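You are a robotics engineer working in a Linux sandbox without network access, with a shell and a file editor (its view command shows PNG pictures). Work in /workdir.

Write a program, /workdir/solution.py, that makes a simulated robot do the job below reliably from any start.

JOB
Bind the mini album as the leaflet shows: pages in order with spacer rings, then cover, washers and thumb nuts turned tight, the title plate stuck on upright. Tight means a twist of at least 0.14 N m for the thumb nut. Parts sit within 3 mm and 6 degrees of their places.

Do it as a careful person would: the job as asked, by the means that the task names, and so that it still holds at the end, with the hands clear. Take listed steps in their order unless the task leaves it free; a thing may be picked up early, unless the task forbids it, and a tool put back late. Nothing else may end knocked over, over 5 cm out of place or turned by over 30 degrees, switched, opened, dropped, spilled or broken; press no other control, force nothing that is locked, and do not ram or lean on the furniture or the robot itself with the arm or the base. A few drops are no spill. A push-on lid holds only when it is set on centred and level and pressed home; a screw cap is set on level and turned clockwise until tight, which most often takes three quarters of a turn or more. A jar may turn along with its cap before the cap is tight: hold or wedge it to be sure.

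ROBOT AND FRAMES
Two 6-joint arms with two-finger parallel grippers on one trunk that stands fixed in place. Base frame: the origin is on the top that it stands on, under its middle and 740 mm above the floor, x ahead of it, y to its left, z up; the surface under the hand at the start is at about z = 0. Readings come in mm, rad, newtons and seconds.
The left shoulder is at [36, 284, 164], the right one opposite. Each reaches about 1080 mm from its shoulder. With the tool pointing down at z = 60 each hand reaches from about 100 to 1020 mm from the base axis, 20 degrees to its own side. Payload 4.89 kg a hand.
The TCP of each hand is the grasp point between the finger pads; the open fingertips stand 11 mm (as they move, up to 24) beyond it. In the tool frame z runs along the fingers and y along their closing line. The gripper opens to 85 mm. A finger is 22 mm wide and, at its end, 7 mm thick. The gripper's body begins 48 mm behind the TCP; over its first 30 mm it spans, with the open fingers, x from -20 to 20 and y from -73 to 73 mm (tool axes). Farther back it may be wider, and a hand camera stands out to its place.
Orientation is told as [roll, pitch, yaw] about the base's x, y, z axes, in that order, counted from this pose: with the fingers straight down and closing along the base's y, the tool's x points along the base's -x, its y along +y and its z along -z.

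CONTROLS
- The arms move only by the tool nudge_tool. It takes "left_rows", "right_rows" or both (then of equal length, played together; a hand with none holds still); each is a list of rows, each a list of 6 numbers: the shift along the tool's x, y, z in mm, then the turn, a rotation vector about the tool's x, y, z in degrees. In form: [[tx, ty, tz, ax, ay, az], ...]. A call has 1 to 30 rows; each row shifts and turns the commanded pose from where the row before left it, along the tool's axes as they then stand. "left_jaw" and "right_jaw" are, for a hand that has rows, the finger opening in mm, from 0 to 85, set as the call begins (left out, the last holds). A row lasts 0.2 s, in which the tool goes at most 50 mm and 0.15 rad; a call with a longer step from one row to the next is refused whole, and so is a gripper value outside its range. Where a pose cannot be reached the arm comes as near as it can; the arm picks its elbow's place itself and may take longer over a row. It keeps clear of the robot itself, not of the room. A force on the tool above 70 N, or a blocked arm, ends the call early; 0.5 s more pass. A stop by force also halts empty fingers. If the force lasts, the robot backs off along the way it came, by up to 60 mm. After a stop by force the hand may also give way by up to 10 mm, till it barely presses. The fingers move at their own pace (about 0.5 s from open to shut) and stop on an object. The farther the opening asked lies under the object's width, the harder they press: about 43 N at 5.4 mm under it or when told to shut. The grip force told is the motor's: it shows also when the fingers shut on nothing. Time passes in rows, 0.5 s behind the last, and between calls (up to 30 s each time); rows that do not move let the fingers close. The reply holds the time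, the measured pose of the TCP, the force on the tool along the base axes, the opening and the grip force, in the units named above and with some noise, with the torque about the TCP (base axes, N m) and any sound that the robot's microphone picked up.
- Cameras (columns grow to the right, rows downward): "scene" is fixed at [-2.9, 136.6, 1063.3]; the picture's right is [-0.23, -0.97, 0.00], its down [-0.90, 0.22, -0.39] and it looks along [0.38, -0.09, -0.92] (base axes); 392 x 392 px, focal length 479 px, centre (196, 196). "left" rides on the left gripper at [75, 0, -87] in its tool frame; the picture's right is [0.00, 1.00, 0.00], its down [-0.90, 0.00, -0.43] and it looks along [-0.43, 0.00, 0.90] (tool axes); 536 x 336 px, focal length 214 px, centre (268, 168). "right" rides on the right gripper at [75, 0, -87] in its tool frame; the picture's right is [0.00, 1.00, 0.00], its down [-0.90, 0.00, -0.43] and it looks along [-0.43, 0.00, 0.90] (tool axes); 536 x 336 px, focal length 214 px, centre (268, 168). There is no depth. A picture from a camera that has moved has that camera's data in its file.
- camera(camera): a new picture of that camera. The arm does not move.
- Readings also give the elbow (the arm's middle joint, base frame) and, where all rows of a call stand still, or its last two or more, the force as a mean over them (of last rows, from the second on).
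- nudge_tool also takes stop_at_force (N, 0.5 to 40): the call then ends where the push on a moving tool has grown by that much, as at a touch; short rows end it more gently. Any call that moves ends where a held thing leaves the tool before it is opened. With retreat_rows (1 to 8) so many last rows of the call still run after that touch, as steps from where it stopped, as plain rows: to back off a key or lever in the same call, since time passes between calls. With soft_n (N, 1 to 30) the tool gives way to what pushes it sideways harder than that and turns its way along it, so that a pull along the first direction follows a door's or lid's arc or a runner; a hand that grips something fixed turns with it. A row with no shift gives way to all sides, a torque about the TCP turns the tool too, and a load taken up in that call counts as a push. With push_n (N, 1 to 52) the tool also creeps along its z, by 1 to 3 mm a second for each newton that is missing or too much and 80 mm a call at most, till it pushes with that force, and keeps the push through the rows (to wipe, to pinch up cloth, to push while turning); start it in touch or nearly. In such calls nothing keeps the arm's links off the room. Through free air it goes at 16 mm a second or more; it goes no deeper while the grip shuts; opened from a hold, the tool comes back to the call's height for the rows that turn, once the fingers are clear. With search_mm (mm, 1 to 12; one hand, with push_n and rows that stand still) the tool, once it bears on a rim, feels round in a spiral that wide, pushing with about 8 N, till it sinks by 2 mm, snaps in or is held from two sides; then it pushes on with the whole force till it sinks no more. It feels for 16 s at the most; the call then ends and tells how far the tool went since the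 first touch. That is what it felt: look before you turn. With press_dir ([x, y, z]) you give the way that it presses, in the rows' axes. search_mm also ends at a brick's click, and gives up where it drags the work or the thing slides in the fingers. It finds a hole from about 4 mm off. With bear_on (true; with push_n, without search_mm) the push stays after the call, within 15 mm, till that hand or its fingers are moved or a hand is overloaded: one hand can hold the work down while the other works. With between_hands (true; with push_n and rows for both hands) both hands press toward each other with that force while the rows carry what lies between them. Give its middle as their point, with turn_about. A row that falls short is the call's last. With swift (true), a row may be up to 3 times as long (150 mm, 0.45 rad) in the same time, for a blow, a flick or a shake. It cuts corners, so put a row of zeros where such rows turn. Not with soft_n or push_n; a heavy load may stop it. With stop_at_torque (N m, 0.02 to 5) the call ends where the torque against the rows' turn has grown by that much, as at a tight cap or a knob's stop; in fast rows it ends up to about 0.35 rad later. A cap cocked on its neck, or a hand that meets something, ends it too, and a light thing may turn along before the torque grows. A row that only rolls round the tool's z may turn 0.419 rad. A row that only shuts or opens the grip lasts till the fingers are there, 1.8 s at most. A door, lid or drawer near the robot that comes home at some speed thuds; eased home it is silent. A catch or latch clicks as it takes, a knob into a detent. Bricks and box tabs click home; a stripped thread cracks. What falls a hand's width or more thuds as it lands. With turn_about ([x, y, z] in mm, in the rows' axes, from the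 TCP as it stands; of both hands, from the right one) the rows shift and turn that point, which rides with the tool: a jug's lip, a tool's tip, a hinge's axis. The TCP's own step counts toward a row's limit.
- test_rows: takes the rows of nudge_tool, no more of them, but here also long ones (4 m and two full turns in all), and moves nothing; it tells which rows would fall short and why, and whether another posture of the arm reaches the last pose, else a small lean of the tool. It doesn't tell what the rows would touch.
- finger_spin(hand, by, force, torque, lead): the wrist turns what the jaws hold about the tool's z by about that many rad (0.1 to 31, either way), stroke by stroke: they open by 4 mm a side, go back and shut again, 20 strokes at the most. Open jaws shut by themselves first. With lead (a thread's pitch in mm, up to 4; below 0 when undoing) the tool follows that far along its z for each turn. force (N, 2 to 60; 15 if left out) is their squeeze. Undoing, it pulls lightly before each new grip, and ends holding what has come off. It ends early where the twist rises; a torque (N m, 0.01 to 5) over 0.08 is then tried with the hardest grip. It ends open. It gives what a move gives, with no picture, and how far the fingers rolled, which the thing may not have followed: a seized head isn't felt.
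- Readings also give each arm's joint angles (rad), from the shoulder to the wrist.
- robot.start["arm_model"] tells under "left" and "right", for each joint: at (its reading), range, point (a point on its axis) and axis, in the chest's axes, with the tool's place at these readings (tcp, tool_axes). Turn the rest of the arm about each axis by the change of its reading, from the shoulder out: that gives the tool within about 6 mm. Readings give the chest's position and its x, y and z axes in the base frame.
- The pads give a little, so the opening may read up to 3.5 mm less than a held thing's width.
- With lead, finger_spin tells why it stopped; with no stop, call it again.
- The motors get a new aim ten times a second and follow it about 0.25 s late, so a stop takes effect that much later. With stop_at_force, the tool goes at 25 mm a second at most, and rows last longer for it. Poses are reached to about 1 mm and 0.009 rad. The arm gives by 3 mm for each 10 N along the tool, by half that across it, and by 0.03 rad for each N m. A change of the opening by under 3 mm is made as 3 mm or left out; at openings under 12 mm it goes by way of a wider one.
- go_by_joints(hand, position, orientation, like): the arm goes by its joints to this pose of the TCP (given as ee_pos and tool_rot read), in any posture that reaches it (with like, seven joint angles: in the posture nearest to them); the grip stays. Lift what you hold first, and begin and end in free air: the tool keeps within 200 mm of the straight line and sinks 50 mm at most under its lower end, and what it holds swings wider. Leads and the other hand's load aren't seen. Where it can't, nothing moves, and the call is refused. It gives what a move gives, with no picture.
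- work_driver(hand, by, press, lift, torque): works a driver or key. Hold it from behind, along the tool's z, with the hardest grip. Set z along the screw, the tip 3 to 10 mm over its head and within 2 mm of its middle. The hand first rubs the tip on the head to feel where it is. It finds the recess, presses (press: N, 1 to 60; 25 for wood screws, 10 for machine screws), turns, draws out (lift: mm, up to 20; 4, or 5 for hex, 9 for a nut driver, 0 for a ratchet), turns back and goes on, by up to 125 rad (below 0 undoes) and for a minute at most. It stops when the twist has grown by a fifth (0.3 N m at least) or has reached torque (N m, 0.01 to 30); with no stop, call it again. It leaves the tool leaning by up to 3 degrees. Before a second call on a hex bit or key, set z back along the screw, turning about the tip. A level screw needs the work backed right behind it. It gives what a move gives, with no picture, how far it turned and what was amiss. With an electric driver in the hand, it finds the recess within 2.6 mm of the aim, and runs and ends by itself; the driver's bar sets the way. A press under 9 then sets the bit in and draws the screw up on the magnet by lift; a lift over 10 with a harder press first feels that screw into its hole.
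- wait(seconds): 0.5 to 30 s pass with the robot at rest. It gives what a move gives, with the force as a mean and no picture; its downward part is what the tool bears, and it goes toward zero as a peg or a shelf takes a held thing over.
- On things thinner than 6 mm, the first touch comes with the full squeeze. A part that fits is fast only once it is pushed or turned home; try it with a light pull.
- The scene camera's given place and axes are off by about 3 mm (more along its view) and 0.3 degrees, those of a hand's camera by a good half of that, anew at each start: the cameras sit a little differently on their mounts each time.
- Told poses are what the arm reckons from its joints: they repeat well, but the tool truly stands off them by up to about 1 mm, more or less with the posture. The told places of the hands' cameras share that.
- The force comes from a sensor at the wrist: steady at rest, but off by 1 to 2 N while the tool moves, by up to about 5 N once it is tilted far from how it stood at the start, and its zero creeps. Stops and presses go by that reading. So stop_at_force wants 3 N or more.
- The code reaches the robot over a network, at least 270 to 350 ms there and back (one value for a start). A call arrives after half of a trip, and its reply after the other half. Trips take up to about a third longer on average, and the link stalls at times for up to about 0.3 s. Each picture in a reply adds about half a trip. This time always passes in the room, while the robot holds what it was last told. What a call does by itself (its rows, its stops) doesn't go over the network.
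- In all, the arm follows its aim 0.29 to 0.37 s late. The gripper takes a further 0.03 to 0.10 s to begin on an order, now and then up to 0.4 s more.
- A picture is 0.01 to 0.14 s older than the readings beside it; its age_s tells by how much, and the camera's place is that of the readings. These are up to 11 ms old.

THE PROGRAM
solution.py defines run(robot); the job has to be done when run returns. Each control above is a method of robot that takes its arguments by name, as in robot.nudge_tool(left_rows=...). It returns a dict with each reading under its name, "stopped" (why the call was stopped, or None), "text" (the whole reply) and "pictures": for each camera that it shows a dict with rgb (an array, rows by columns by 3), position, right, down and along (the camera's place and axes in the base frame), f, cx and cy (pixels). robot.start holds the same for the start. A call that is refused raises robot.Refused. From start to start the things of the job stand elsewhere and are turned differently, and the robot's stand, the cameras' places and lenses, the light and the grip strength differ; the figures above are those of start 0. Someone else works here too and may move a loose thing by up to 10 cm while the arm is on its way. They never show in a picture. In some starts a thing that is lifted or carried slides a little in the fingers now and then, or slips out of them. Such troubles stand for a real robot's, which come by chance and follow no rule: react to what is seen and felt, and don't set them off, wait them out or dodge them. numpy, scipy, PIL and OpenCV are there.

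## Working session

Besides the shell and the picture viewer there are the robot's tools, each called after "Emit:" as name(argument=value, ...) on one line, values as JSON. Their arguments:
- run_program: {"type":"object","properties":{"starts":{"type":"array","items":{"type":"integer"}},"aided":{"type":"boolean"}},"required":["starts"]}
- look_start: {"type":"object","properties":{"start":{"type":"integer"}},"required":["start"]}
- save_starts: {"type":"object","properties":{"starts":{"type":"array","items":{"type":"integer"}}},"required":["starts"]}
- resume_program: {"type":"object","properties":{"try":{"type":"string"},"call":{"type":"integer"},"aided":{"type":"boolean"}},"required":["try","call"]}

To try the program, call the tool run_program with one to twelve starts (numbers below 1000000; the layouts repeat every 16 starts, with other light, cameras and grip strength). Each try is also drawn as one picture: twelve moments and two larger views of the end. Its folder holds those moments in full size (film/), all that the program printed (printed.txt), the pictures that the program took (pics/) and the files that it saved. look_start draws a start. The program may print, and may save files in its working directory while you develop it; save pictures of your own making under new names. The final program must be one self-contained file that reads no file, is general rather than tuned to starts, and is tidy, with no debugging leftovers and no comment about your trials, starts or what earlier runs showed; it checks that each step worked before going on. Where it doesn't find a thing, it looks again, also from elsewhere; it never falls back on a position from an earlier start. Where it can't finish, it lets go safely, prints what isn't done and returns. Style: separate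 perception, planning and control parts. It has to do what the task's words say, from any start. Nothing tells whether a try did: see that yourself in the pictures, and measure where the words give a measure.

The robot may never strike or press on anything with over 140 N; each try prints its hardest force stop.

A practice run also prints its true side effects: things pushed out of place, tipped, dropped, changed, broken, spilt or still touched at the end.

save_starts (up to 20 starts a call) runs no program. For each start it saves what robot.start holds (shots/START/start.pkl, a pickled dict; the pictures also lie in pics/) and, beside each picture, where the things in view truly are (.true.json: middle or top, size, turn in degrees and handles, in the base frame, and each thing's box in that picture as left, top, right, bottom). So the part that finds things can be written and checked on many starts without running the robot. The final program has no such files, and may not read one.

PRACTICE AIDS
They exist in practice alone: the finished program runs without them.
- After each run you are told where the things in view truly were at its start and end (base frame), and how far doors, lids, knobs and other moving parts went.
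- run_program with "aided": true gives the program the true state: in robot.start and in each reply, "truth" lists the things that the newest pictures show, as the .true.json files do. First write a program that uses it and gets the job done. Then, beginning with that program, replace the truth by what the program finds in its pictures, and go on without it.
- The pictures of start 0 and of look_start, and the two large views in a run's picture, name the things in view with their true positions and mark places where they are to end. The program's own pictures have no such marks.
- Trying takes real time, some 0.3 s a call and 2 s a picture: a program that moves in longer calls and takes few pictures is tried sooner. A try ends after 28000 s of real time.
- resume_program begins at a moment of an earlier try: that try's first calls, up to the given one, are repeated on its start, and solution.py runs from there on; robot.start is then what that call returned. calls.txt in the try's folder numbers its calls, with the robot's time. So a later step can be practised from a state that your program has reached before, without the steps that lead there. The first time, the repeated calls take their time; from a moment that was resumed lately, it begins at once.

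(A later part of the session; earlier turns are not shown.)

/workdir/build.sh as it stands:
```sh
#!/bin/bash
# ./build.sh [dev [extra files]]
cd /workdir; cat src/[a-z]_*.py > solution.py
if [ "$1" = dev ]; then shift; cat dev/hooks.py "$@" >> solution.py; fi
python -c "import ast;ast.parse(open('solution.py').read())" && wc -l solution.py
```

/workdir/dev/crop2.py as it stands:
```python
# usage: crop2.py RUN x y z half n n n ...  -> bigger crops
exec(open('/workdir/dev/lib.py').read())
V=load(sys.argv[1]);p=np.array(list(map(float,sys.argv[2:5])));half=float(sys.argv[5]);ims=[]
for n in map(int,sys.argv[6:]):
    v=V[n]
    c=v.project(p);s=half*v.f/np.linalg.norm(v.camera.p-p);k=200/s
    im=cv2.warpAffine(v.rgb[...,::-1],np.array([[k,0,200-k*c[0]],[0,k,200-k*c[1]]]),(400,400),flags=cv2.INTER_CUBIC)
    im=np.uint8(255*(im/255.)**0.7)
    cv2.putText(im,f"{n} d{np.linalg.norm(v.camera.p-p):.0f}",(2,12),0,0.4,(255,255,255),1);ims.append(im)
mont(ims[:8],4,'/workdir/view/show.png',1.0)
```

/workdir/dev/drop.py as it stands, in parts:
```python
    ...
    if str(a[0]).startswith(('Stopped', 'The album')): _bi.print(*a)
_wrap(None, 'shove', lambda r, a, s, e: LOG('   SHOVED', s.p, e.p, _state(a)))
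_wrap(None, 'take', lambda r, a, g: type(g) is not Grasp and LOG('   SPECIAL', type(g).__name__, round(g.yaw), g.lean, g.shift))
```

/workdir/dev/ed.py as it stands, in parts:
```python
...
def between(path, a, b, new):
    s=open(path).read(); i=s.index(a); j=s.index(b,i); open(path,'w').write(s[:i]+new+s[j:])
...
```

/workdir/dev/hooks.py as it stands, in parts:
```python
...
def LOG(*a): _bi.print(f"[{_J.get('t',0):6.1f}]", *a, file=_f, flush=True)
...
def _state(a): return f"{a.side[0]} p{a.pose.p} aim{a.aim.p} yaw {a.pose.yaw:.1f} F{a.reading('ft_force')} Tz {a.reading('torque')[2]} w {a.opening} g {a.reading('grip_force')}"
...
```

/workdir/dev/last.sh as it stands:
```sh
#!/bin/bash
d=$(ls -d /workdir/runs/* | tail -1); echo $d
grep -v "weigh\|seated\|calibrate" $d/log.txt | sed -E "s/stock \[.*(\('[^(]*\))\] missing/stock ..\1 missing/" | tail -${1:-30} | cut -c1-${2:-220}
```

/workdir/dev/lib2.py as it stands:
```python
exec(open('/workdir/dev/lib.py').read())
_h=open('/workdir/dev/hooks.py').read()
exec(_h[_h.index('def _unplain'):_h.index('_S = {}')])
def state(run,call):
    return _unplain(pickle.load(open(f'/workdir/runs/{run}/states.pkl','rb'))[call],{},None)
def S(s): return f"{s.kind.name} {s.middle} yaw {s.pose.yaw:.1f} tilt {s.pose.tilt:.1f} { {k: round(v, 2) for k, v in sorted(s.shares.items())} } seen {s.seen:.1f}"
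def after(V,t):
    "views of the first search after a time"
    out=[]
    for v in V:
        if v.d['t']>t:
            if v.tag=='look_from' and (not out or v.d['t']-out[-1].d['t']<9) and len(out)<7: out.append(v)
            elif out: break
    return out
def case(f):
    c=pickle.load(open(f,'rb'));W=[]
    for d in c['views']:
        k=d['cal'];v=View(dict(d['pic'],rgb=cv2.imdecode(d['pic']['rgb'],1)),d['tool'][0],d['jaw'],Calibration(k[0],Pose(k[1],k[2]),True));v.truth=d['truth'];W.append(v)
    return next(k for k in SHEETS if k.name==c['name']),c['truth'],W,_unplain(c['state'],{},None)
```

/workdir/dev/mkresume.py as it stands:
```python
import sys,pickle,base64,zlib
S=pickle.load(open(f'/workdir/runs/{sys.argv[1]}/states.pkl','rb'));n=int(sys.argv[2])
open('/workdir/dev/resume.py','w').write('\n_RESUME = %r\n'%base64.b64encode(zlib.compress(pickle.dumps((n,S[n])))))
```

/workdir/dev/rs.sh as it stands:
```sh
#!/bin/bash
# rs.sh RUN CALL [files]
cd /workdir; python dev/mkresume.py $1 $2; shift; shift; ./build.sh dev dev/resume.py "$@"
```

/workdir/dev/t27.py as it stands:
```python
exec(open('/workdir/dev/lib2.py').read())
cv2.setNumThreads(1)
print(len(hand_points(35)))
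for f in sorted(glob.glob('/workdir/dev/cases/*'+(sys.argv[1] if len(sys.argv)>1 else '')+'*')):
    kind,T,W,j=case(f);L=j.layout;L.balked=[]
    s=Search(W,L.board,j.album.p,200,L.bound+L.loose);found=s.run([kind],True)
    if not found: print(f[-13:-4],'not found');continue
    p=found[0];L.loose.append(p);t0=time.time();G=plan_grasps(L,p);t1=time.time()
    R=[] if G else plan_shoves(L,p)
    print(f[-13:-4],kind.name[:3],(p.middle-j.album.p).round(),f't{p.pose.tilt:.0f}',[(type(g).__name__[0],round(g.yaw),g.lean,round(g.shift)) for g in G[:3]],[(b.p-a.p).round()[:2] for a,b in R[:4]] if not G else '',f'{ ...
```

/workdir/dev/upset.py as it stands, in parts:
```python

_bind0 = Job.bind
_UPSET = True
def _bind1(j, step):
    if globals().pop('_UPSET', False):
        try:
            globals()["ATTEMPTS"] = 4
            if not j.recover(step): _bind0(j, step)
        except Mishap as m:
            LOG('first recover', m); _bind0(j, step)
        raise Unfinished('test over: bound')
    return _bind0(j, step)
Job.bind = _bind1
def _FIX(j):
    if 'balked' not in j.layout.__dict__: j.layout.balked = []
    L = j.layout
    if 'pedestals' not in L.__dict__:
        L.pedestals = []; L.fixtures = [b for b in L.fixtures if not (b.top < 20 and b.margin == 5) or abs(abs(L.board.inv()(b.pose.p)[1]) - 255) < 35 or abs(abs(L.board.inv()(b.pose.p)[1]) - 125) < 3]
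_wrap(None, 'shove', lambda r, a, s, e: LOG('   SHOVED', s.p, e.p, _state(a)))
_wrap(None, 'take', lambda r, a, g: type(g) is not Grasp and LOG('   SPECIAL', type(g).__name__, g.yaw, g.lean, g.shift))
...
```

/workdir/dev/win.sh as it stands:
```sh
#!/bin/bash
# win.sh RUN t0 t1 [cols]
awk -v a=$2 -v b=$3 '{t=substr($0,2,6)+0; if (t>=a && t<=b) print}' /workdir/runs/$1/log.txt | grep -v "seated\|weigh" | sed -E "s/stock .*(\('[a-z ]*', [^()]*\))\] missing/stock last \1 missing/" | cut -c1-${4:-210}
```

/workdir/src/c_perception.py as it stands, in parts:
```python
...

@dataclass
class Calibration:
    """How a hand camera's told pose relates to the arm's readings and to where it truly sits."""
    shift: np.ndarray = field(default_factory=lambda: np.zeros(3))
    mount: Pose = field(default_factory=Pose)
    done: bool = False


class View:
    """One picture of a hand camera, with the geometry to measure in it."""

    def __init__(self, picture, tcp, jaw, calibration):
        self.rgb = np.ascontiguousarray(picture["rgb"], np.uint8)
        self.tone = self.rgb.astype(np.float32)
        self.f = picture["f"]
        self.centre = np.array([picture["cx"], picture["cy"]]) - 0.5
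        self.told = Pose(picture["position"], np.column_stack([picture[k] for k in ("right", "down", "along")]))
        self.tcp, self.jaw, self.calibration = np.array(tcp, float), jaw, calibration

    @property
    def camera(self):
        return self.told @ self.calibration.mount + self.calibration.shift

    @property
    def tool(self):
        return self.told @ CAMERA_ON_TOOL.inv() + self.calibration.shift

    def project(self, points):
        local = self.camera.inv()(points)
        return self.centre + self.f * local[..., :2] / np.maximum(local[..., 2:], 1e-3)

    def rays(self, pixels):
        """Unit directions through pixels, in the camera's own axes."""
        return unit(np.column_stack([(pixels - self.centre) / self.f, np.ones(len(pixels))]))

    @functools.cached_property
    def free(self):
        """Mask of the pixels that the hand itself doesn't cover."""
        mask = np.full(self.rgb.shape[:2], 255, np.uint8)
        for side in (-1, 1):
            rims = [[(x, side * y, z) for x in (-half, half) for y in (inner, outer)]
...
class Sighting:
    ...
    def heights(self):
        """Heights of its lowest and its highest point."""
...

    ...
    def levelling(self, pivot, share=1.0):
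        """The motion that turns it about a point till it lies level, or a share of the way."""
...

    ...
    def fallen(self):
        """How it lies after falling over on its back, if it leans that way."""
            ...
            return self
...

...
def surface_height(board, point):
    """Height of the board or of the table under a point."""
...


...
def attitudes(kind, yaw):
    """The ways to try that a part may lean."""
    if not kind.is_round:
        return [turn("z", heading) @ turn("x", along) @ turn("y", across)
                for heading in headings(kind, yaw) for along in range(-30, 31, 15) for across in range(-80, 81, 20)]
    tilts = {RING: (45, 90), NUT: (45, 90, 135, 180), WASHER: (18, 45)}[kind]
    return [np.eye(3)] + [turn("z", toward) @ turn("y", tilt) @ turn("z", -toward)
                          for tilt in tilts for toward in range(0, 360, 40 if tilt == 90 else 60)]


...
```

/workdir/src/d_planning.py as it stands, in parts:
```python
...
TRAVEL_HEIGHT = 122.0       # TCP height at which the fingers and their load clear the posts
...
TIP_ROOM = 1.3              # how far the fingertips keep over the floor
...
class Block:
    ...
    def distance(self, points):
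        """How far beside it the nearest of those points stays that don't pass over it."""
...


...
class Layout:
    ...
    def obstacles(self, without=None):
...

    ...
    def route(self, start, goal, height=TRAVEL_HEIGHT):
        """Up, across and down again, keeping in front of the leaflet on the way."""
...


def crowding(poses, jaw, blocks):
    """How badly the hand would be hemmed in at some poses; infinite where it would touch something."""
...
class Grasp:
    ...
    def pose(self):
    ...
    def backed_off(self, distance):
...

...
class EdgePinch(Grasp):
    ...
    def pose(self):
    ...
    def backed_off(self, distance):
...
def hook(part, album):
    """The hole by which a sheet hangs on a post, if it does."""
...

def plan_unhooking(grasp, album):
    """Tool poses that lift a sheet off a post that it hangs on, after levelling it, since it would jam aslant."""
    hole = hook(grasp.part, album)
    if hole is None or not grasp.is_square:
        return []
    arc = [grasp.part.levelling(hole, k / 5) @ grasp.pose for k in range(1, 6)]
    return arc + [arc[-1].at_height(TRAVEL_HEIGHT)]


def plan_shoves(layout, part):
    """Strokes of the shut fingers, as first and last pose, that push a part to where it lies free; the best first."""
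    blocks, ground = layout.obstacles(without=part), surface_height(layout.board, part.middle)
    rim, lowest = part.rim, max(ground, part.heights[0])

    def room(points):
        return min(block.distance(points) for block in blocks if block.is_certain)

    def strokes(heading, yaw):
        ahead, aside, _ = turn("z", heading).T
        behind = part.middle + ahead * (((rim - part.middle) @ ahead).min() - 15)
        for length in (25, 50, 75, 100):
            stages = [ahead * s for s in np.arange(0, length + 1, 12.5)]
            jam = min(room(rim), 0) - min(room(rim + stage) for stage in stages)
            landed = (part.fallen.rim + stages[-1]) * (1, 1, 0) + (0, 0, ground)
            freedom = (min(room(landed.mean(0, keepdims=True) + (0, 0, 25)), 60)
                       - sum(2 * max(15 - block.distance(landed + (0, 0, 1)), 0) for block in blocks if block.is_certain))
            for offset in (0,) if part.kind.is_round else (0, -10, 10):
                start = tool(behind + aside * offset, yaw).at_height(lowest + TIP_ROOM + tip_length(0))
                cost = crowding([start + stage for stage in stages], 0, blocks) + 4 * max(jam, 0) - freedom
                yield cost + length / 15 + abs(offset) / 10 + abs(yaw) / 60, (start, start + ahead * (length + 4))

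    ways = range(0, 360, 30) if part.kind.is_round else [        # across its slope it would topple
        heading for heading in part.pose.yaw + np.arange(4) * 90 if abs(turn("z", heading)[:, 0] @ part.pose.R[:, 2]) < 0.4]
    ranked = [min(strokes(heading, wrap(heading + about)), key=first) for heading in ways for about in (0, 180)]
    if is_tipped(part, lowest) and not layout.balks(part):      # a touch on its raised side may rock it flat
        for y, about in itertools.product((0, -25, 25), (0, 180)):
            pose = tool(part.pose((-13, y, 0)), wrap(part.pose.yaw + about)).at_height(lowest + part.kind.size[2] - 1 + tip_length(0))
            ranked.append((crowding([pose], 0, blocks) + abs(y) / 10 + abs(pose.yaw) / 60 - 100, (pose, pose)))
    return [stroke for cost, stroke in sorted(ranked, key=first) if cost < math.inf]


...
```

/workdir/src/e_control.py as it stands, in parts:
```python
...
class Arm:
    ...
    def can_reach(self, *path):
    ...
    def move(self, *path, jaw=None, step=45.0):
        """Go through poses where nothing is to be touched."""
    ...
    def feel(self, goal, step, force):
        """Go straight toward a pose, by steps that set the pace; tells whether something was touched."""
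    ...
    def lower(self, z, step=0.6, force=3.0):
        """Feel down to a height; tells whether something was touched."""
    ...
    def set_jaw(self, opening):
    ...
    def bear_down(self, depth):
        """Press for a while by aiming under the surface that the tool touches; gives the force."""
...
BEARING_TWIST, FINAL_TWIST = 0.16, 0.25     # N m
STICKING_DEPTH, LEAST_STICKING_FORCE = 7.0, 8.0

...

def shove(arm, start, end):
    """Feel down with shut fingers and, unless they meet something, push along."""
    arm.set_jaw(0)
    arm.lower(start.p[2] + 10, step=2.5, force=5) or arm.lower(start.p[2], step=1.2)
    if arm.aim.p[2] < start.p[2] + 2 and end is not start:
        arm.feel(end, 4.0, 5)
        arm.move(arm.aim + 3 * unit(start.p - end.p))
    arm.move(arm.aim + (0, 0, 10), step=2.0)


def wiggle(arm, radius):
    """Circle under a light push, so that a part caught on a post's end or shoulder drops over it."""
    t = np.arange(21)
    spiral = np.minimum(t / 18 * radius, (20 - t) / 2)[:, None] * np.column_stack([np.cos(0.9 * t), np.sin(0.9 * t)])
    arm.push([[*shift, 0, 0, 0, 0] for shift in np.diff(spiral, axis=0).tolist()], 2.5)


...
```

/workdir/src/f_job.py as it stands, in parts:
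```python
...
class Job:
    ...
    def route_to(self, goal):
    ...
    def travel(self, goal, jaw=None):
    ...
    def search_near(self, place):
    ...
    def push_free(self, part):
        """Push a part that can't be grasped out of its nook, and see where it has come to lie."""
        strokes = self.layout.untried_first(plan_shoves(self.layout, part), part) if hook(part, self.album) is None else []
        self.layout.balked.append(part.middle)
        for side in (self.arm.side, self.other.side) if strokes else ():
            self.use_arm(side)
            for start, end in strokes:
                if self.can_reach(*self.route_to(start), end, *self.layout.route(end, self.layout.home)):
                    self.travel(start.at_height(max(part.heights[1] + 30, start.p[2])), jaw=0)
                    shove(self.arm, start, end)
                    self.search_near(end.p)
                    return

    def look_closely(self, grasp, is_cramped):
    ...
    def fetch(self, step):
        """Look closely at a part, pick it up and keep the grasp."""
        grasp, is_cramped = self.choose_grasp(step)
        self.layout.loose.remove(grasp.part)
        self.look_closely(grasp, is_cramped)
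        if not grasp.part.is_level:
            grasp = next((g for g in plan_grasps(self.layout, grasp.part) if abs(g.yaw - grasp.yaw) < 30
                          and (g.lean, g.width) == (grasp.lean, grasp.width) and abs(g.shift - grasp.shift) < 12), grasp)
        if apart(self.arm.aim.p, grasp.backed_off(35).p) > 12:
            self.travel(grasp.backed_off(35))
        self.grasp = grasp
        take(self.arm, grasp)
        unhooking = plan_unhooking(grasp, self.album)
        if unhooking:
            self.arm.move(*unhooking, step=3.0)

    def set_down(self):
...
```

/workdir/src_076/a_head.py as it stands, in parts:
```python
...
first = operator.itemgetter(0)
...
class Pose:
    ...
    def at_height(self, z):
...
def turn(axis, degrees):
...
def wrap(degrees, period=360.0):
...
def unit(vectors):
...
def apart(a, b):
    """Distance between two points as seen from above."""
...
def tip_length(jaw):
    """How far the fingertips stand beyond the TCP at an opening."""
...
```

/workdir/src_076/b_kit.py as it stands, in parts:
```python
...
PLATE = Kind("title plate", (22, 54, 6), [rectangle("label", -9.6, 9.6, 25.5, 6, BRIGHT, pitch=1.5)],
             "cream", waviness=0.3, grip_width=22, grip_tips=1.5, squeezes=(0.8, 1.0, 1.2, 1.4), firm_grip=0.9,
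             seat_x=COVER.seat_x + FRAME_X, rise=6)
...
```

```bash
cd /workdir && dev/win.sh 079_start1084 1634 2470 190 | grep -v "touch to\|== "
```

```text
[1634.9] DROP title plate at 59 mm row 6/8 [313.8 170.7 121.6]
[1638.1] >> title plate at 59 mm: the left arm stopped: dropped for a test
[1643.1]    inhand #173 title plate [2.22 1.62 0.  ] -0.00 {'label': 0.42} 0.66 [309.02  83.26  99.04] []
[1680.2] stock [] missing ['title plate']
[1698.0] >> Trying again, as it wasn't felt under the fingertip
[1769.1] stock [] missing ['title plate']
[1835.7] stock [] missing ['title plate']
[1889.3] stock last ('late', 283, 449, -3, 0.59, 0) missing []
[1920.3]    again #232 title plate [283.76 450.82  -3.54] yaw -179.9 tilt 0 {'label': 0.52} seen 1.0 moved [0.49 1.42 0.05] []
[1944.2] stock [] missing ['title plate']
[1944.2] >> title plate at 59 mm: it isn't where it was seen
[2023.6] stock [] missing ['title plate']
[2077.1] stock last ('late', 283, 449, -3, 0.66, 0) missing []
[2100.0] shift 271 [ 0.21 -0.47 -0.81]
[2107.0]    again #273 title plate [283.95 451.12  -3.62] yaw -179.8 tilt 0 {'label': 0.62} seen 1.0 moved [0.64 1.26 0.07] []
[2109.3]    again #274 title plate [284.   450.74  -3.8 ] yaw -179.7 tilt 0 {'label': 0.47} seen 2.0 moved [ 0.05 -0.38 -0.17] []
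[2133.7] stock [] missing ['title plate']
[2133.7] >> title plate at 59 mm: it isn't where it was seen
[2211.3] stock last ('late', 248, 439, 4, 0.58, 0) missing []
[2240.2]    again #300 title plate [249.17 439.26   4.42] yaw 0.4 tilt 0 {'label': 0.55} seen 1.0 moved [ 0.48  0.07 -0.03] []
[2263.8] stock last ('late', 319, 333, 11, 0.79, 14) missing []
[2263.8] >> title plate at 59 mm: it isn't where it was seen
[2289.9]    again #309 title plate [320.54 333.65  11.48] yaw -179.8 tilt 15 {'label': 0.43} seen 1.0 moved [ 0.86  0.05 -0.24] []
[2322.3] stock last ('late', 318, 161, 29, 0.91, 42) missing []
[2322.3] >> title plate at 59 mm: it isn't where it was seen
[2340.0]    again #319 title plate [318.74 166.02  32.6 ] yaw 3.9 tilt 47 {'label': 0.97} seen 1.0 moved [0.25 4.12 2.8 ] [('late', [318.0, 162.0, 28.0], -87.0, 49)]
[2342.0]    again #320 title plate [318.47 163.08  29.27] yaw 4.0 tilt 51 {'label': 0.96} seen 2.0 moved [-0.27 -2.94 -3.33] [('late', [318.0, 162.0, 28.0], -87.0, 49)]
[2375.5]    took title plate shift 0.0 l p[318.  187.5  48.9] aim[318.2  186.3   47.98] yaw -87.9 F[0.9, 1.6, 0.8] Tz -0.03 w 20.5 g 0.2 want [318.2  186.3   47.98]
[2378.4]    inhand #321 title plate [-2.4  -1.25 -0.  ] 0.02 {'label': 0.51} 0.78 [309.62  84.17  91.04] []
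[2382.5]    inhand #322 title plate [-2.38 -1.2  -0.  ] 0.00 {'label': 0.56} 0.78 [309.65  84.25  91.06] []
[2382.5] >> title plate at 59 mm: it has shifted in the fingers
[2388.2]    inhand #323 title plate [-2.32 -1.3  -0.  ] -0.02 {'label': 0.62} 0.78 [309.55  84.31  91.06] []
[2425.3] stock last ('late', 318, 161, 27, 0.78, 48) missing []
[2462.2]    again #335 title plate [318.98 164.8   30.63] yaw 5.8 tilt 55 {'label': 0.91} seen 1.0 moved [0.91 2.91 2.64] [('late', [318.0, 162.0, 28.0], -87.0, 49)]
[2464.1] >> title plate at 59 mm: the right arm stopped: it fell short
```

```bash
cd /workdir && export OMP_NUM_THREADS=1; python - <<'EOF'
import sys; sys.path.insert(0,'dev'); from ed import *
sub(V,'for along in range(-30, 31, 15)','for along in range(-45, 46, 15)')
between(P,'def plan_unhooking(grasp, album):','def plan_shoves','''def plan_freeing(grasp, album):
    """Tool poses that lift a leaning part off what it leans on; one that hangs on a post is levelled first, or it would jam."""
    hole = hook(grasp.part, album)
    if not grasp.is_square or (hole is None and grasp.part.is_level):
        return []
    if hole is None:
        return [grasp.backed_off(15)]
    arc = [grasp.part.levelling(hole, k / 5) @ grasp.pose for k in range(1, 6)]
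    return arc + [arc[-1].at_height(TRAVEL_HEIGHT)]


''')
sub(J,'''        unhooking = plan_unhooking(grasp, self.album)
        if unhooking:
            self.arm.move(*unhooking, step=3.0)
''','''        freeing = plan_freeing(grasp, self.album)
        if freeing:
            self.arm.move(*freeing, step=3.0)
''')
sub(P,'for offset in (0,) if part.kind.is_round else (0, -10, 10):','for offset in (0, -9, 9):')
sub(P,'abs(offset) / 10 + abs(yaw) / 60, (start','abs(offset) / 3 + abs(yaw) / 60, (start')
sub(P,'for heading in ways for about in (0, 180)]','for heading in ways for about in range(0, 360, 90)]')
EOF
sed -n '/^def plan_shoves/,/^def plan_set_downs/p' src/d_planning.py | head -5; dev/rs.sh 079_start1082 706 dev/upset.py
```

```text
def plan_shoves(layout, part):
    """Strokes of the shut fingers, as first and last pose, that push a part to where it lies free; the best first."""
    blocks, ground = layout.obstacles(without=part), surface_height(layout.board, part.middle)
    rim, lowest = part.rim, max(ground, part.heights[0])

2236 solution.py
```

Emit:
resume_program(try="079_start1082", call=706, aided=true)

```text
start 1082: the program ran to its end; ended at 1332 s after 206 calls; force stops 0; side effects: none; picture: runs/080_start1082/film.png
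truly, at the start (base frame, mm): album page middle [370.0, -170.0, 21.0], turned -90.0 degrees; album page middle [265.0, 340.0, 21.0], turned -90.0 degrees; spacer ring middle [390.0, -80.0, 12.0], turned 72.0 degrees; album page middle [470.0, 340.0, 21.0], turned -90.0 degrees; album page middle [265.0, -170.0, 21.0], turned -90.0 degrees; album front cover middle [471.0, -170.0, 18.0], turned -90.0 degrees; title plate middle [370.0, 340.0, 19.0], turned -90.0 degrees; flower washer middle [460.0, 210.0, 18.0], turned -90.0 degrees; flower washer middle [460.0, -40.0, 18.0], turned -90.0 degrees; thumb nut middle [470.0, 145.0, 14.0], turned -90.0 degrees; thumb nut middle [273.0, -76.0, 14.0], turned 144.0 degrees; album leaflet middle [616.0, 85.0, 133.0], turned -90.0 degrees; cotton napkin middle [354.0, -388.0, 23.0], its own corners [[360.0, -398.0, 1.0], [314.0, -485.0, 1.0], [379.0, -414.0, 1.0], [401.0, -266.0, 1.0]], 21% lying open; album back cover middle [370.0, 85.0, 40.0], turned -90.0 degrees; album project board middle [355.0, 85.0, 8.0], turned -90.0 degrees
truly, at the end (base frame, mm): album page middle [371.0, 84.0, 17.0], turned -90.0 degrees; album page middle [371.0, 84.0, 28.0], turned -90.0 degrees; album page middle [371.0, 84.0, 39.0], turned -90.0 degrees; album front cover middle [371.0, 84.0, 57.0], turned -90.0 degrees; title plate middle [370.0, 340.0, 19.0], turned -90.0 degrees; flower washer middle [390.0, 126.0, 60.0], turned -90.0 degrees; flower washer middle [410.0, 87.0, 13.0], turned -89.0 degrees; thumb nut middle [470.0, 145.0, 14.0], turned -90.0 degrees; thumb nut middle [273.0, -76.0, 14.0], turned 144.0 degrees; album back cover middle [371.0, 84.0, 40.0], turned -90.0 degrees; album project board middle [355.0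, 85.0, 8.0], turned -90.0 degrees; album leaflet middle [616.0, 85.0, 133.0], turned -90.0 degrees
washer on the right post at 59 mm: neither hand could get at it
washer on the right post at 59 mm: neither hand could get at it
washer on the right post at 59 mm: the fingers didn't close on it
washer on the right post at 59 mm: neither hand could get at it
Stopped: the washer on the right post at 59 mm couldn't be bound
Not done: washer on the right post at 59 mm; thumb nut on the left post at 62 mm; thumb nut on the right post at 62 mm; title plate at 59 mm
```

```bash
cd /workdir && export OMP_NUM_THREADS=1; dev/last.sh 22 200; dev/win.sh 079_start1082 960 1015 200; python dev/crop2.py 079_start1082 410 87 13 45 $(grep -o "again #[0-9]*" runs/079_start1082/log.txt | tail -3 | tr -d 'again #')
```

```text
/workdir/runs/080_start1082
[   0.0] == recover call 706 washer on the right post at 59 mm
[1070.9] == bind call 713 washer on the right post at 59 mm
[1124.7] stock ..('sher', 410, 86, 10, 0.68, 0) missing []
[1124.7] >> washer on the right post at 59 mm: neither hand could get at it
[1124.7] == recover call 760 washer on the right post at 59 mm
[1190.9] stock ..('sher', 410, 86, 10, 0.68, 0) missing []
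[1190.9] >> washer on the right post at 59 mm: neither hand could get at it
[1190.9] == recover call 814 washer on the right post at 59 mm
[1259.5] stock ..('sher', 410, 86, 14, 0.76, 19) missing []
[1268.2]    again #51 washer [411.44  86.99  15.33] yaw 2.7 tilt 21 {'hole': 0.92, 'rim': 1.0} seen 1.0 moved [1.37 0.31 0.34] [('sher', [410.0, 87.0, 13.0], -89.0, 163)]
[1270.1]    again #52 washer [410.5   86.87  13.31] yaw 3.2 tilt 22 {'hole': 0.96, 'rim': 1.0} seen 2.0 moved [-0.94 -0.12 -2.02] [('sher', [410.0, 87.0, 13.0], -89.0, 163)]
[1277.6]    touch to 28.9 l p[428.2  89.7  34.9] aim[428.25  89.87  34.9 ] yaw -166.0 F[1.6, 2.0, -0.2] Tz 0.12 w 35.5 g 0.0
[1283.5] >> washer on the right post at 59 mm: the fingers didn't close on it
[1283.5] == recover call 882 washer on the right post at 59 mm
[1287.8]    LETGO l p[437.4  91.2  58.7] aim[437.82  90.77  58.88] yaw -166.0 F[1.6, 2.0, -1.0] Tz 0.11 w 31.9 g 0.0 [-0.38 -0.04 -0.93]
[1320.2] stock ..('sher', 410, 86, 12, 0.87, 0) missing []
[1323.8] >> washer on the right post at 59 mm: neither hand could get at it
[1323.8] >> Stopped: the washer on the right post at 59 mm couldn't be bound
[1331.4] >> Not done: washer on the right post at 59 mm; thumb nut on the left post at 62 mm; thumb nut on the right post at 62 mm; title plate at 59 mm
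[1331.4] end, cpu 24.620841363
[ 975.9] stock last ('sher', 409, 86, 12, 0.85, 0) missing []
[ 982.9]    again #124 washer [409.41  86.75  12.52] yaw 0.0 tilt 0 {'hole': 0.92, 'rim': 0.69} seen 1.0 moved [-0.01 -0.13  0.01] [('sher', [409.0, 87.0, 13.0], -89.0, 163)]
[ 985.1]    again #125 washer [409.51  86.73  12.53] yaw -0.0 tilt 0 {'hole': 0.58, 'rim': 0.64} seen 2.0 moved [ 0.1  -0.02  0.01] [('sher', [409.0, 87.0, 13.0], -89.0, 163)]
[1012.2] stock last ('sher', 409, 86, 12, 0.88, 0) missing []
[1012.2] >> washer on the left post at 59 mm: it isn't where it was seen
[1012.2] == recover call 673 washer on the left post at 59 mm
```

View /workdir/view/show.png

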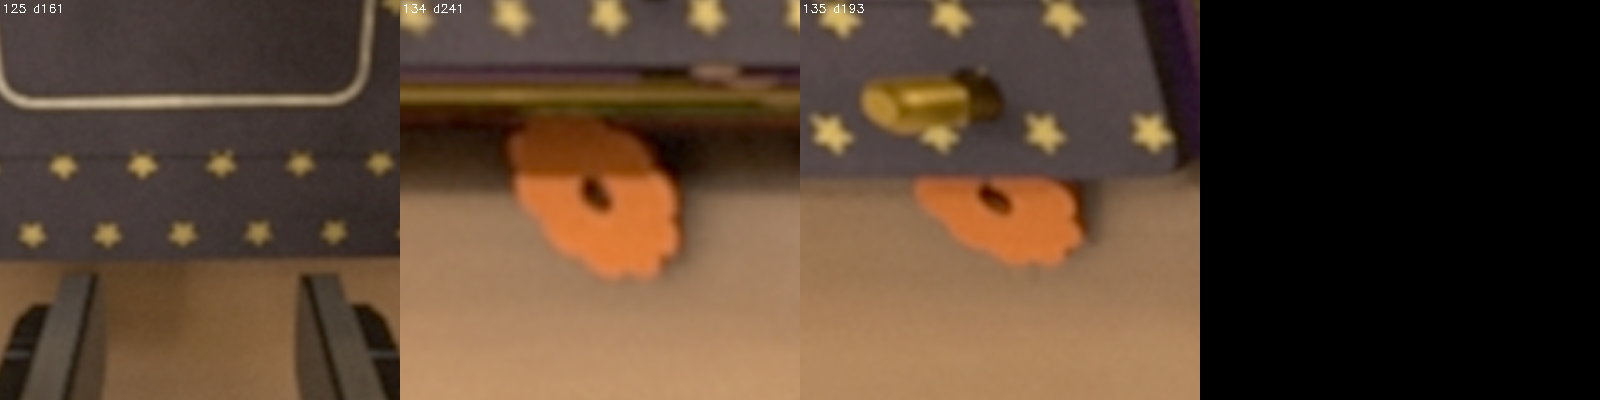

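```bash
cd /workdir && export OMP_NUM_THREADS=1; python - <<'EOF'
import sys; sys.path.insert(0,'dev'); from ed import *
between(P,'def plan_shoves(layout, part):','def plan_set_downs','''@dataclass
class Stroke:
    """A level move of the shut fingers that pushes a part from behind, or drags it by pressing on its front."""
    start: Pose
    end: Pose
    is_drag: bool


def plan_strokes(layout, part):
    """Strokes that bring a part to where it lies free; the best first."""
    blocks, ground = layout.obstacles(without=part), surface_height(layout.board, part.middle)
    solids, rim = [block for block in blocks if block.is_certain], part.rim
    height = max(ground, part.heights[0]) + TIP_ROOM + tip_length(0)

    def room(points):
        return min(block.distance(points) for block in solids)

    def merit(stages):
        jam = min(room(rim), 0) - min(room(rim + stage) for stage in stages)
        landed = (part.fallen.rim + stages[-1]) * (1, 1, 0) + (0, 0, ground + 1)
        return (min(room(landed.mean(0, keepdims=True) + (0, 0, 24)), 60) - 4 * max(jam, 0) - len(stages)
                - sum(2 * max(15 - block.distance(landed), 0) for block in solids))

    def options(heading):
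        ahead, aside, _ = turn("z", heading).T
        stages = max((np.outer(np.arange(0, length + 1, 12.5), ahead) for length in (25, 50, 75, 100)), key=merit)
        reach, gain = (rim - part.middle) @ ahead, merit(stages)
        for is_drag, about in itertools.product((False, True) if can_drag else (False,), range(0, 360, 90)):
            place = part.middle + ahead * (reach.max() + 1 if is_drag else reach.min() - 15)
            starts = [(tool(place + aside * offset, wrap(heading + about)).at_height(height), offset) for offset in (0, -9, 9)]
            cost, start = min(((crowding([start + stage for stage in stages], 0, blocks) + abs(offset) / 3, start)
                               for start, offset in starts), key=first)
            yield cost - gain + abs(start.yaw) / 60 + 3 * is_drag, Stroke(start, start + stages[-1] + 4 * ahead, is_drag)

    can_drag = part.kind is not PLATE and abs(part.pose.R[2, 2]) > 0.8      # pressing would stick the plate down
    ways = range(0, 360, 30) if part.kind.is_round else [        # across a steep slope it would topple
        heading for heading in part.pose.yaw + np.arange(4) * 90 if abs(turn("z", heading)[:, 0] @ part.pose.R[:, 2]) < 0.4]
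    return [stroke for cost, stroke in sorted((o for way in ways for o in options(way)), key=first) if cost < math.inf]


''')
between(C,'def shove(arm, start, end):','def wiggle','''def shove(arm, stroke):
    """Feel down with shut fingers and, unless they meet something that they shouldn't, move along."""
    bottom = stroke.start.p[2]
    arm.set_jaw(0)
    arm.lower(bottom + 10, step=2.5, force=5) or arm.lower(bottom, step=1.2)
    if stroke.is_drag:
        arm.bear_down(DRAGGING_DEPTH)
    if stroke.is_drag or arm.aim.p[2] < bottom + 2:
        arm.feel(stroke.end.at_height(arm.aim.p[2]), 4.0, 10 if stroke.is_drag else 5)
    arm.move(arm.aim + 3 * unit(stroke.start.p - stroke.end.p) + (0, 0, 3), arm.aim + (0, 0, 12), step=2.0)


''')
sub(C,'STICKING_DEPTH, LEAST','DRAGGING_DEPTH = 1.5\nSTICKING_DEPTH, LEAST')
sub(J,'''            for start, end in strokes:
                if self.can_reach(*self.route_to(start), end, *self.layout.route(end, self.layout.home)):
                    self.travel(start.at_height(max(part.heights[1] + 30, start.p[2])), jaw=0)
                    shove(self.arm, start, end)
                    self.search_near(end.p)
                    return
''','''            for stroke in strokes:
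                if self.can_reach(*self.route_to(stroke.start), stroke.end, *self.layout.route(stroke.end, self.layout.home)):
                    self.travel(stroke.start.at_height(part.heights[1] + 30), jaw=0)
                    shove(self.arm, stroke)
                    self.search_near(stroke.end.p)
                    return
''')
sub(J,'plan_shoves(','plan_strokes(')
for f in ('dev/upset.py','dev/stress.py','dev/drop.py'):
    sub(f,"lambda r, a, s, e: LOG('   SHOVED', s.p, e.p, _state(a))","lambda r, a, s: LOG('   SHOVED', 'drag'*s.is_drag, s.start.p, s.end.p, round(s.start.yaw), _state(a))")
sub('dev/t27.py','plan_shoves','plan_strokes'); sub('dev/t27.py','[(b.p-a.p).round()[:2] for a,b in R[:4]]','[(*map(int,(r.end.p-r.start.p).round()[:2]),round(r.start.yaw),"drag"*r.is_drag) for r in R[:6]]')
EOF
for c in 1074_0546 1075_1621 1077_0131 1077_1033 1079_0961 1079_1718 1078_0886; do python dev/t27.py $c | tail -1; done
```

```text
1074_0546 gre [-61. -34.  15.] t160 [] [(-29, 0, -1, 'drag'), (-29, 0, 89, 'drag'), (-29, 0, -91, 'drag'), (-29, 0, 179, 'drag'), (-1, -104, -1, ''), (-1, -104, -1, 'drag')] 0.0 0.8
1075_1621 pur [ 21. -61.  33.] t56 [] [(-4, -79, -3, ''), (-4, -79, 177, ''), (1, 29, -3, ''), (1, 29, 87, ''), (1, 29, -93, ''), (1, 29, 177, '')] 0.1 0.2
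1077_0131 ora [-53.  -6.  16.] t168 [] [(-52, -13, 14, 'drag'), (-52, -13, -76, 'drag'), (-52, -13, 104, 'drag'), (-52, -13, -166, 'drag'), (7, -28, 14, ''), (7, -28, -76, '')] 0.0 0.8
1077_1033 yel [39. -4. 20.] t159 [] [(29, -2, -4, 'drag'), (29, -2, 86, 'drag'), (29, -2, -94, 'drag'), (8, 104, -4, 'drag'), (8, 104, 176, 'drag'), (-8, -104, -4, 'drag')] 0.0 1.3
1079_0961 yel [38. 33. 16.] t4 [] [(1, -29, 2, ''), (1, -29, -88, ''), (1, -29, 92, ''), (1, -29, -178, ''), (1, -29, 2, 'drag'), (1, -29, -178, 'drag')] 0.1 0.7
1079_1718 cov [-57.  67.  29.] t48 [] [(39, 96, -22, ''), (39, 96, 158, ''), (-39, -96, -22, ''), (-39, -96, 158, '')] 0.0 0.3
1078_0886 yel [-57.  80.  15.] t161 [] [(-26, 13, -28, 'drag'), (-26, 13, 62, 'drag'), (-26, 13, -118, 'drag'), (-26, 13, 152, 'drag'), (-25, -48, -28, ''), (-25, -48, 62, '')] 0.0 0.8
```

```bash
cd /workdir && export OMP_NUM_THREADS=1; python - <<'EOF'
import sys; sys.path.insert(0,'dev'); from ed import *
between(P,'    def options(heading):','def plan_set_downs','''    def options(heading, is_drag):
        """The strokes of one way and sort; those with other yaws than the best are meant for when it is out of reach."""
        ahead, aside, _ = turn("z", heading).T
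        stages = max((np.outer(np.arange(0, length + 1, 12.5), ahead) for length in (25, 50, 75, 100)), key=merit)
        reach, gain = (rim - part.middle) @ ahead, merit(stages) - 3 * is_drag
        place = part.middle + ahead * (reach.max() + 1 if is_drag else reach.min() - 15)

        def cost(start):
            return crowding([start + stage for stage in stages], 0, blocks) + apart(start.p, place) / 3 + abs(start.yaw) / 60

        starts = [min((tool(place + aside * offset, wrap(heading + about)).at_height(height) for offset in (0, -9, 9)), key=cost)
                  for about in range(0, 360, 90)]
        return [(cost(start) - gain + 40 * n, Stroke(start, start + stages[-1] + 4 * ahead, is_drag))
                for n, start in enumerate(sorted(starts, key=cost))]

    can_drag = part.kind is not PLATE and abs(part.pose.R[2, 2]) > 0.8      # pressing would stick the plate down
    ways = range(0, 360, 30) if part.kind.is_round else [        # across a steep slope it would topple
        heading for heading in part.pose.yaw + np.arange(4) * 90 if abs(turn("z", heading)[:, 0] @ part.pose.R[:, 2]) < 0.4]
    ranked = [option for way in ways for is_drag in {False, can_drag} for option in options(way, is_drag)]
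    return [stroke for cost, stroke in sorted(ranked, key=first) if cost < math.inf]


''')
EOF
for c in 1074_0546 1075_1621 1077_1033 1079_0961; do python dev/t27.py $c | tail -1; done; dev/rs.sh 079_start1082 706 dev/upset.py
```

```text
1066
1075_1621 pur [ 21. -61.  33.] t56 [] [(-4, -79, -3, ''), (-4, -79, 177, ''), (1, 29, -3, ''), (1, 29, 87, ''), (1, 29, -93, ''), (1, 29, 177, '')] 0.1 0.4
1066
1066
2252 solution.pyTraceback (most recent call last):
  File "/workdir/dev/t27.py", line 10, in <module>
    print(f[-13:-4],kind.name[:3],(p.middle-j.album.p).round(),f't{p.pose.tilt:.0f}',[(type(g).__name__[0],round(g.yaw),g.lean,round(g.shift)) for g in G[:3]],[(*map(int,(r.end.p-r.start.p).round()[:2]),round(r.start.yaw),"drag"*r.is_drag) for r in R[:6]] if not G else '',f'{t1-t0:.1f} {time.time()-t1:.1f}',flush=True)
                                                                                                                                                                                                                              ~~~~~~^~~~~~~~~~
TypeError: can't multiply sequence by non-int of type 'numpy.bool'
Traceback (most recent call last):
  File "/workdir/dev/t27.py", line 10, in <module>
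    print(f[-13:-4],kind.name[:3],(p.middle-j.album.p).round(),f't{p.pose.tilt:.0f}',[(type(g).__name__[0],round(g.yaw),g.lean,round(g.shift)) for g in G[:3]],[(*map(int,(r.end.p-r.start.p).round()[:2]),round(r.start.yaw),"drag"*r.is_drag) for r in R[:6]] if not G else '',f'{t1-t0:.1f} {time.time()-t1:.1f}',flush=True)
                                                                                                                                                                                                                              ~~~~~~^~~~~~~~~~
TypeError: can't multiply sequence by non-int of type 'numpy.bool'
Traceback (most recent call last):
  File "/workdir/dev/t27.py", line 10, in <module>
    print(f[-13:-4],kind.name[:3],(p.middle-j.album.p).round(),f't{p.pose.tilt:.0f}',[(type(g).__name__[0],round(g.yaw),g.lean,round(g.shift)) for g in G[:3]],[(*map(int,(r.end.p-r.start.p).round()[:2]),round(r.start.yaw),"drag"*r.is_drag) for r in R[:6]] if not G else '',f'{t1-t0:.1f} {time.time()-t1:.1f}',flush=True)
                                                                                                                                                                                                                              ~~~~~~^~~~~~~~~~
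TypeError: can't multiply sequence by non-int of type 'numpy.bool'
```

Emit:
resume_program(try="079_start1082", call=706, aided=true)

```text
start 1082: the program crashed; ended at 1148 s after 61 calls; force stops 0; side effects: none; picture: runs/081_start1082/film.png
truly, at the start (base frame, mm): album page middle [370.0, -170.0, 21.0], turned -90.0 degrees; album page middle [265.0, 340.0, 21.0], turned -90.0 degrees; spacer ring middle [390.0, -80.0, 12.0], turned 72.0 degrees; album page middle [470.0, 340.0, 21.0], turned -90.0 degrees; album page middle [265.0, -170.0, 21.0], turned -90.0 degrees; album front cover middle [471.0, -170.0, 18.0], turned -90.0 degrees; title plate middle [370.0, 340.0, 19.0], turned -90.0 degrees; flower washer middle [460.0, 210.0, 18.0], turned -90.0 degrees; flower washer middle [460.0, -40.0, 18.0], turned -90.0 degrees; thumb nut middle [470.0, 145.0, 14.0], turned -90.0 degrees; thumb nut middle [273.0, -76.0, 14.0], turned 144.0 degrees; album leaflet middle [616.0, 85.0, 133.0], turned -90.0 degrees; cotton napkin middle [354.0, -388.0, 23.0], its own corners [[360.0, -398.0, 1.0], [314.0, -485.0, 1.0], [379.0, -414.0, 1.0], [401.0, -266.0, 1.0]], 21% lying open; album back cover middle [370.0, 85.0, 40.0], turned -90.0 degrees; album project board middle [355.0, 85.0, 8.0], turned -90.0 degrees
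truly, at the end (base frame, mm): album page middle [371.0, 84.0, 17.0], turned -90.0 degrees; album page middle [371.0, 84.0, 28.0], turned -90.0 degrees; album page middle [371.0, 84.0, 39.0], turned -90.0 degrees; album front cover middle [371.0, 84.0, 57.0], turned -90.0 degrees; title plate middle [370.0, 340.0, 19.0], turned -90.0 degrees; flower washer middle [390.0, 126.0, 60.0], turned -90.0 degrees; thumb nut middle [273.0, -76.0, 14.0], turned 144.0 degrees; album back cover middle [371.0, 84.0, 40.0], turned -90.0 degrees; album project board middle [355.0, 85.0, 8.0], turned -90.0 degrees; album leaflet middle [616.0, 85.0, 133.0], turned -90.0 degrees; cotton napkin middle [354.0, -388.0, 23.0], its own corners [[360.0, -398.0, 1.0], [314.0, -485.0, 1.0], [379.0, -414.0, 1.0], [401.0, -266.0, 1.0]], 21% lying open
Traceback (most recent call last):
  File "solution.py", line 2158, in run
    try: _run(robot)
         ~~~~^^^^^^^
  File "solution.py", line 2098, in run
    stage()
    ~~~~~^^
  File "solution.py", line 1707, in run
    self.bind(step)
    ~~~~~~~~~^^^^^^
  File "solution.py", line 2239, in _bind1
    if not j.recover(step): _bind0(j, step)
                            ~~~~~~^^^^^^^^^
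  File "solution.py", line 2210, in new
    return old(j, *a)
  File "solution.py", line 2075, in bind
    self.fetch(step)
    ~~~~~~~~~~^^^^^^
  File "solution.py", line 1931, in fetch
    grasp, is_cramped = self.choose_grasp(step)
                        ~~~~~~~~~~~~~~~~~^^^^^^
  File "solution.py", line 1893, in choose_grasp
    self.push_free(parts[0])
    ~~~~~~~~~~~~~~^^^^^^^^^^
  File "solution.py", line 1905, in push_free
    shove(self.arm, stroke)
    ~~~~~^^^^^^^^^^^^^^^^^^
  File "solution.py", line 2117, in new
    r = old(*a, **k); after(r, *a, **k); return r
                      ~~~~~^^^^^^^^^^^^
  File "solution.py", line 2250, in <lambda>
    _wrap(None, 'shove', lambda r, a, s: LOG('   SHOVED', 'drag'*s.is_drag, s.start.p, s.end.p, round(s.start.yaw), _state(a)))
                                                          ~~~~~~^~~~~~~~~~
TypeError: can't multiply sequence by non-int of type 'numpy.bool'
```

```bash
cd /workdir && dev/last.sh 22 200; grep "recover call" runs/078_start1077/log.txt | awk '{print $1,$2,$3,$4,$5,$6}' | head -8;  grep "recover call" runs/078_start1074/log.txt | head -5
```

```text
/workdir/runs/081_start1082
    return old(j, *a)
  File "solution.py", line 2075, in bind
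    self.fetch(step)
    ~~~~~~~~~~^^^^^^
  File "solution.py", line 1931, in fetch
    grasp, is_cramped = self.choose_grasp(step)
                        ~~~~~~~~~~~~~~~~~^^^^^^
  File "solution.py", line 1893, in choose_grasp
    self.push_free(parts[0])
    ~~~~~~~~~~~~~~^^^^^^^^^^
  File "solution.py", line 1905, in push_free
    shove(self.arm, stroke)
    ~~~~~^^^^^^^^^^^^^^^^^^
  File "solution.py", line 2117, in new
    r = old(*a, **k); after(r, *a, **k); return r
                      ~~~~~^^^^^^^^^^^^
  File "solution.py", line 2250, in <lambda>
    _wrap(None, 'shove', lambda r, a, s: LOG('   SHOVED', 'drag'*s.is_drag, s.start.p, s.end.p, round(s.start.yaw), _state(a)))
                                                          ~~~~~~^~~~~~~~~~
TypeError: can't multiply sequence by non-int of type 'numpy.bool'

[1147.8] end, cpu 4.94154365
[ 131.9] == recover call 74
[ 227.7] == recover call 135
[ 259.6] == recover call 154
[ 349.2] == recover call 202
[ 655.5] == recover call 384
[ 732.1] == recover call 437
[ 818.8] == recover call 489
[1033.7] == recover call 614 yellow
[ 108.1] == recover call 72 orange page at 12 mm
[ 372.7] == recover call 239 green page at 23 mm
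[ 455.2] == recover call 288 green page at 23 mm
[ 546.7] == recover call 342 green page at 23 mm
[ 640.3] == recover call 403 green page at 23 mm
```

```bash
cd /workdir && sed -i "s/'drag'\*s.is_drag/'drag'*int(s.is_drag)/" dev/upset.py dev/stress.py dev/drop.py; sed -i 's/"drag"\*r.is_drag/"drag"*int(r.is_drag)/' dev/t27.py; dev/rs.sh 079_start1082 706 dev/upset.py
```

```text
2252 solution.py
```

Emit:
resume_program(try="079_start1082", call=706, aided=true)

```text
start 1082: the program ran to its end; ended at 1218 s after 109 calls; force stops 0; side effects: none; picture: runs/082_start1082/film.png
truly, at the start (base frame, mm): album page middle [370.0, -170.0, 21.0], turned -90.0 degrees; album page middle [265.0, 340.0, 21.0], turned -90.0 degrees; spacer ring middle [390.0, -80.0, 12.0], turned 72.0 degrees; album page middle [470.0, 340.0, 21.0], turned -90.0 degrees; album page middle [265.0, -170.0, 21.0], turned -90.0 degrees; album front cover middle [471.0, -170.0, 18.0], turned -90.0 degrees; title plate middle [370.0, 340.0, 19.0], turned -90.0 degrees; flower washer middle [460.0, 210.0, 18.0], turned -90.0 degrees; flower washer middle [460.0, -40.0, 18.0], turned -90.0 degrees; thumb nut middle [470.0, 145.0, 14.0], turned -90.0 degrees; thumb nut middle [273.0, -76.0, 14.0], turned 144.0 degrees; album leaflet middle [616.0, 85.0, 133.0], turned -90.0 degrees; cotton napkin middle [354.0, -388.0, 23.0], its own corners [[360.0, -398.0, 1.0], [314.0, -485.0, 1.0], [379.0, -414.0, 1.0], [401.0, -266.0, 1.0]], 21% lying open; album back cover middle [370.0, 85.0, 40.0], turned -90.0 degrees; album project board middle [355.0, 85.0, 8.0], turned -90.0 degrees
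truly, at the end (base frame, mm): album page middle [370.0, 84.0, 17.0], turned -90.0 degrees; album page middle [370.0, 84.0, 28.0], turned -90.0 degrees; album page middle [370.0, 84.0, 39.0], turned -90.0 degrees; album front cover middle [370.0, 84.0, 57.0], turned -90.0 degrees; title plate middle [370.0, 340.0, 19.0], turned -90.0 degrees; flower washer middle [390.0, 126.0, 60.0], turned -91.0 degrees; flower washer middle [418.0, 79.0, 10.0], turned -118.0 degrees; thumb nut middle [470.0, 145.0, 14.0], turned -90.0 degrees; thumb nut middle [273.0, -76.0, 14.0], turned 144.0 degrees; album back cover middle [370.0, 84.0, 40.0], turned -90.0 degrees; album project board middle [355.0, 85.0, 8.0], turned -90.0 degrees; album leaflet middle [616.0, 85.0, 133.0], turned -90.0 degrees
washer on the right post at 59 mm: neither hand could get at it
washer on the right post at 59 mm: the left arm stopped: it fell short
washer on the right post at 59 mm: the left arm stopped: it fell short
washer on the right post at 59 mm: the left arm stopped: it fell short
Stopped: the washer on the right post at 59 mm couldn't be bound
Stopped: the left arm stopped: it fell short
Not done: washer on the right post at 59 mm; thumb nut on the left post at 62 mm; thumb nut on the right post at 62 mm; title plate at 59 mm
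```

```bash
cd /workdir && dev/last.sh 22 200; dev/rs.sh 078_start1077 614 dev/upset.py
```

```text
/workdir/runs/082_start1082
[   0.0] == recover call 706 washer on the right post at 59 mm
[1070.9] == bind call 713 washer on the right post at 59 mm
[1124.6] stock ..('sher', 409, 86, 12, 0.68, 0) missing []
[1139.7]    bear 1.7 l p[419.1  73.9  34.9] aim[418.98  74.09  34.63] yaw -0.0 F[1.5, 0.7, 1.7] Tz 0.01 w 0.0 g 21.7
[1148.5]    SHOVED drag [418.98  74.09  36.13] [418.98 -29.91  36.13] 0 l p[419.1 -30.1  46.3] aim[419.   -29.95  46.57] yaw -0.0 F[1.2, 0.3, -1.1] Tz 0.01 w 0.0 g 21.8
[1175.5] stock ..('sher', 412, 83, 9, 0.83, 0) missing []
[1175.5] >> washer on the right post at 59 mm: neither hand could get at it
[1175.5] == recover call 787 washer on the right post at 59 mm
[1198.1]    touch to 33.6 l p[421.1  71.4  35. ] aim[421.23  71.14  35.  ] yaw -180.0 F[1.6, 0.6, 0.6] Tz 0.01 w 0.0 g 22.4
[1202.2]    bear 2.3 l p[421.1  71.3  34.9] aim[421.23  71.14  33.5 ] yaw -180.0 F[1.6, 0.7, 2.3] Tz 0.02 w 0.0 g 22.5
[1207.8] >> washer on the right post at 59 mm: the left arm stopped: it fell short
[1207.8] == recover call 802 washer on the right post at 59 mm
[1212.1] >> washer on the right post at 59 mm: the left arm stopped: it fell short
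[1212.1] == recover call 808 washer on the right post at 59 mm
[1216.1] >> washer on the right post at 59 mm: the left arm stopped: it fell short
[1216.1] >> Stopped: the washer on the right post at 59 mm couldn't be bound
[1217.8] >> Stopped: the left arm stopped: it fell short
[1217.8] >> Not done: washer on the right post at 59 mm; thumb nut on the left post at 62 mm; thumb nut on the right post at 62 mm; title plate at 59 mm
[1217.8] end, cpu 10.718770674
2252 solution.py
```

Emit:
resume_program(try="078_start1077", call=614, aided=true)

```text
start 1077: the program ran to its end; ended at 1461 s after 253 calls; force stops 0; side effects: none; picture: runs/083_start1077/film.png
truly, at the start (base frame, mm): album page middle [320.0, -170.0, 21.0], turned -90.0 degrees; album page middle [215.0, 340.0, 21.0], turned -90.0 degrees; album page middle [420.0, 340.0, 21.0], turned -90.0 degrees; album page middle [215.0, -170.0, 21.0], turned -90.0 degrees; album front cover middle [421.0, -170.0, 18.0], turned -90.0 degrees; flower washer middle [410.0, 210.0, 18.0], turned -90.0 degrees; flower washer middle [410.0, -40.0, 18.0], turned -90.0 degrees; thumb nut middle [420.0, 145.0, 14.0], turned -90.0 degrees; thumb nut middle [399.0, 55.0, 14.0], turned -73.0 degrees; album leaflet middle [566.0, 85.0, 133.0], turned -90.0 degrees; album back cover middle [320.0, 85.0, 40.0], turned -90.0 degrees; album project board middle [305.0, 85.0, 8.0], turned -90.0 degrees; cotton napkin middle [304.0, -388.0, 23.0], its own corners [[310.0, -398.0, 1.0], [264.0, -485.0, 1.0], [329.0, -414.0, 1.0], [351.0, -266.0, 1.0]], 21% lying open
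truly, at the end (base frame, mm): album page middle [320.0, 85.0, 17.0], turned -90.0 degrees; spacer ring middle [132.0, 219.0, 7.0], turned 159.0 degrees; album page middle [320.0, 85.0, 28.0], turned -90.0 degrees; spacer ring middle [156.0, 312.0, 12.0], turned -101.0 degrees; spacer ring middle [267.0, 297.0, 12.0], turned -49.0 degrees; album page middle [382.0, 149.0, 14.0], turned -94.0 degrees; spacer ring middle [340.0, 127.0, 30.0], turned -32.0 degrees; album page middle [215.0, -170.0, 21.0], turned -90.0 degrees; spacer ring middle [340.0, 43.0, 30.0], turned -45.0 degrees; album front cover middle [421.0, -170.0, 18.0], turned -90.0 degrees; title plate middle [320.0, 340.0, 19.0], turned -90.0 degrees; flower washer middle [412.0, 220.0, 16.0], turned -94.0 degrees; flower washer middle [410.0, -40.0, 18.0], turned -90.0 degrees; thumb nut middle [420.0, 145.0, 14.0], turned -90.0 degrees; thumb nut middle [400.0, 54.0, 14.0], turned -76.0 degrees; album back cover middle [321.0, 85.0, 40.0], turned -90.0 degrees
yellow page at 34 mm: neither hand could get at it
yellow page at 34 mm: neither hand could get at it
yellow page at 34 mm: neither hand could get at it
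yellow page at 34 mm: neither hand could get at it
Stopped: the yellow page at 34 mm couldn't be bound
Not done: yellow page at 34 mm; spacer ring on the left post at 36 mm; spacer ring on the right post at 36 mm; purple page at 44 mm; spacer ring on the left post at 47 mm; spacer ring on the right post at 47 mm; cover at 55 mm; washer on the left post at 59 mm; washer on the right post at 59 mm; thumb nut on the left post at 62 mm; thumb nut on the right post at 62 mm; title plate at 59 mm
```

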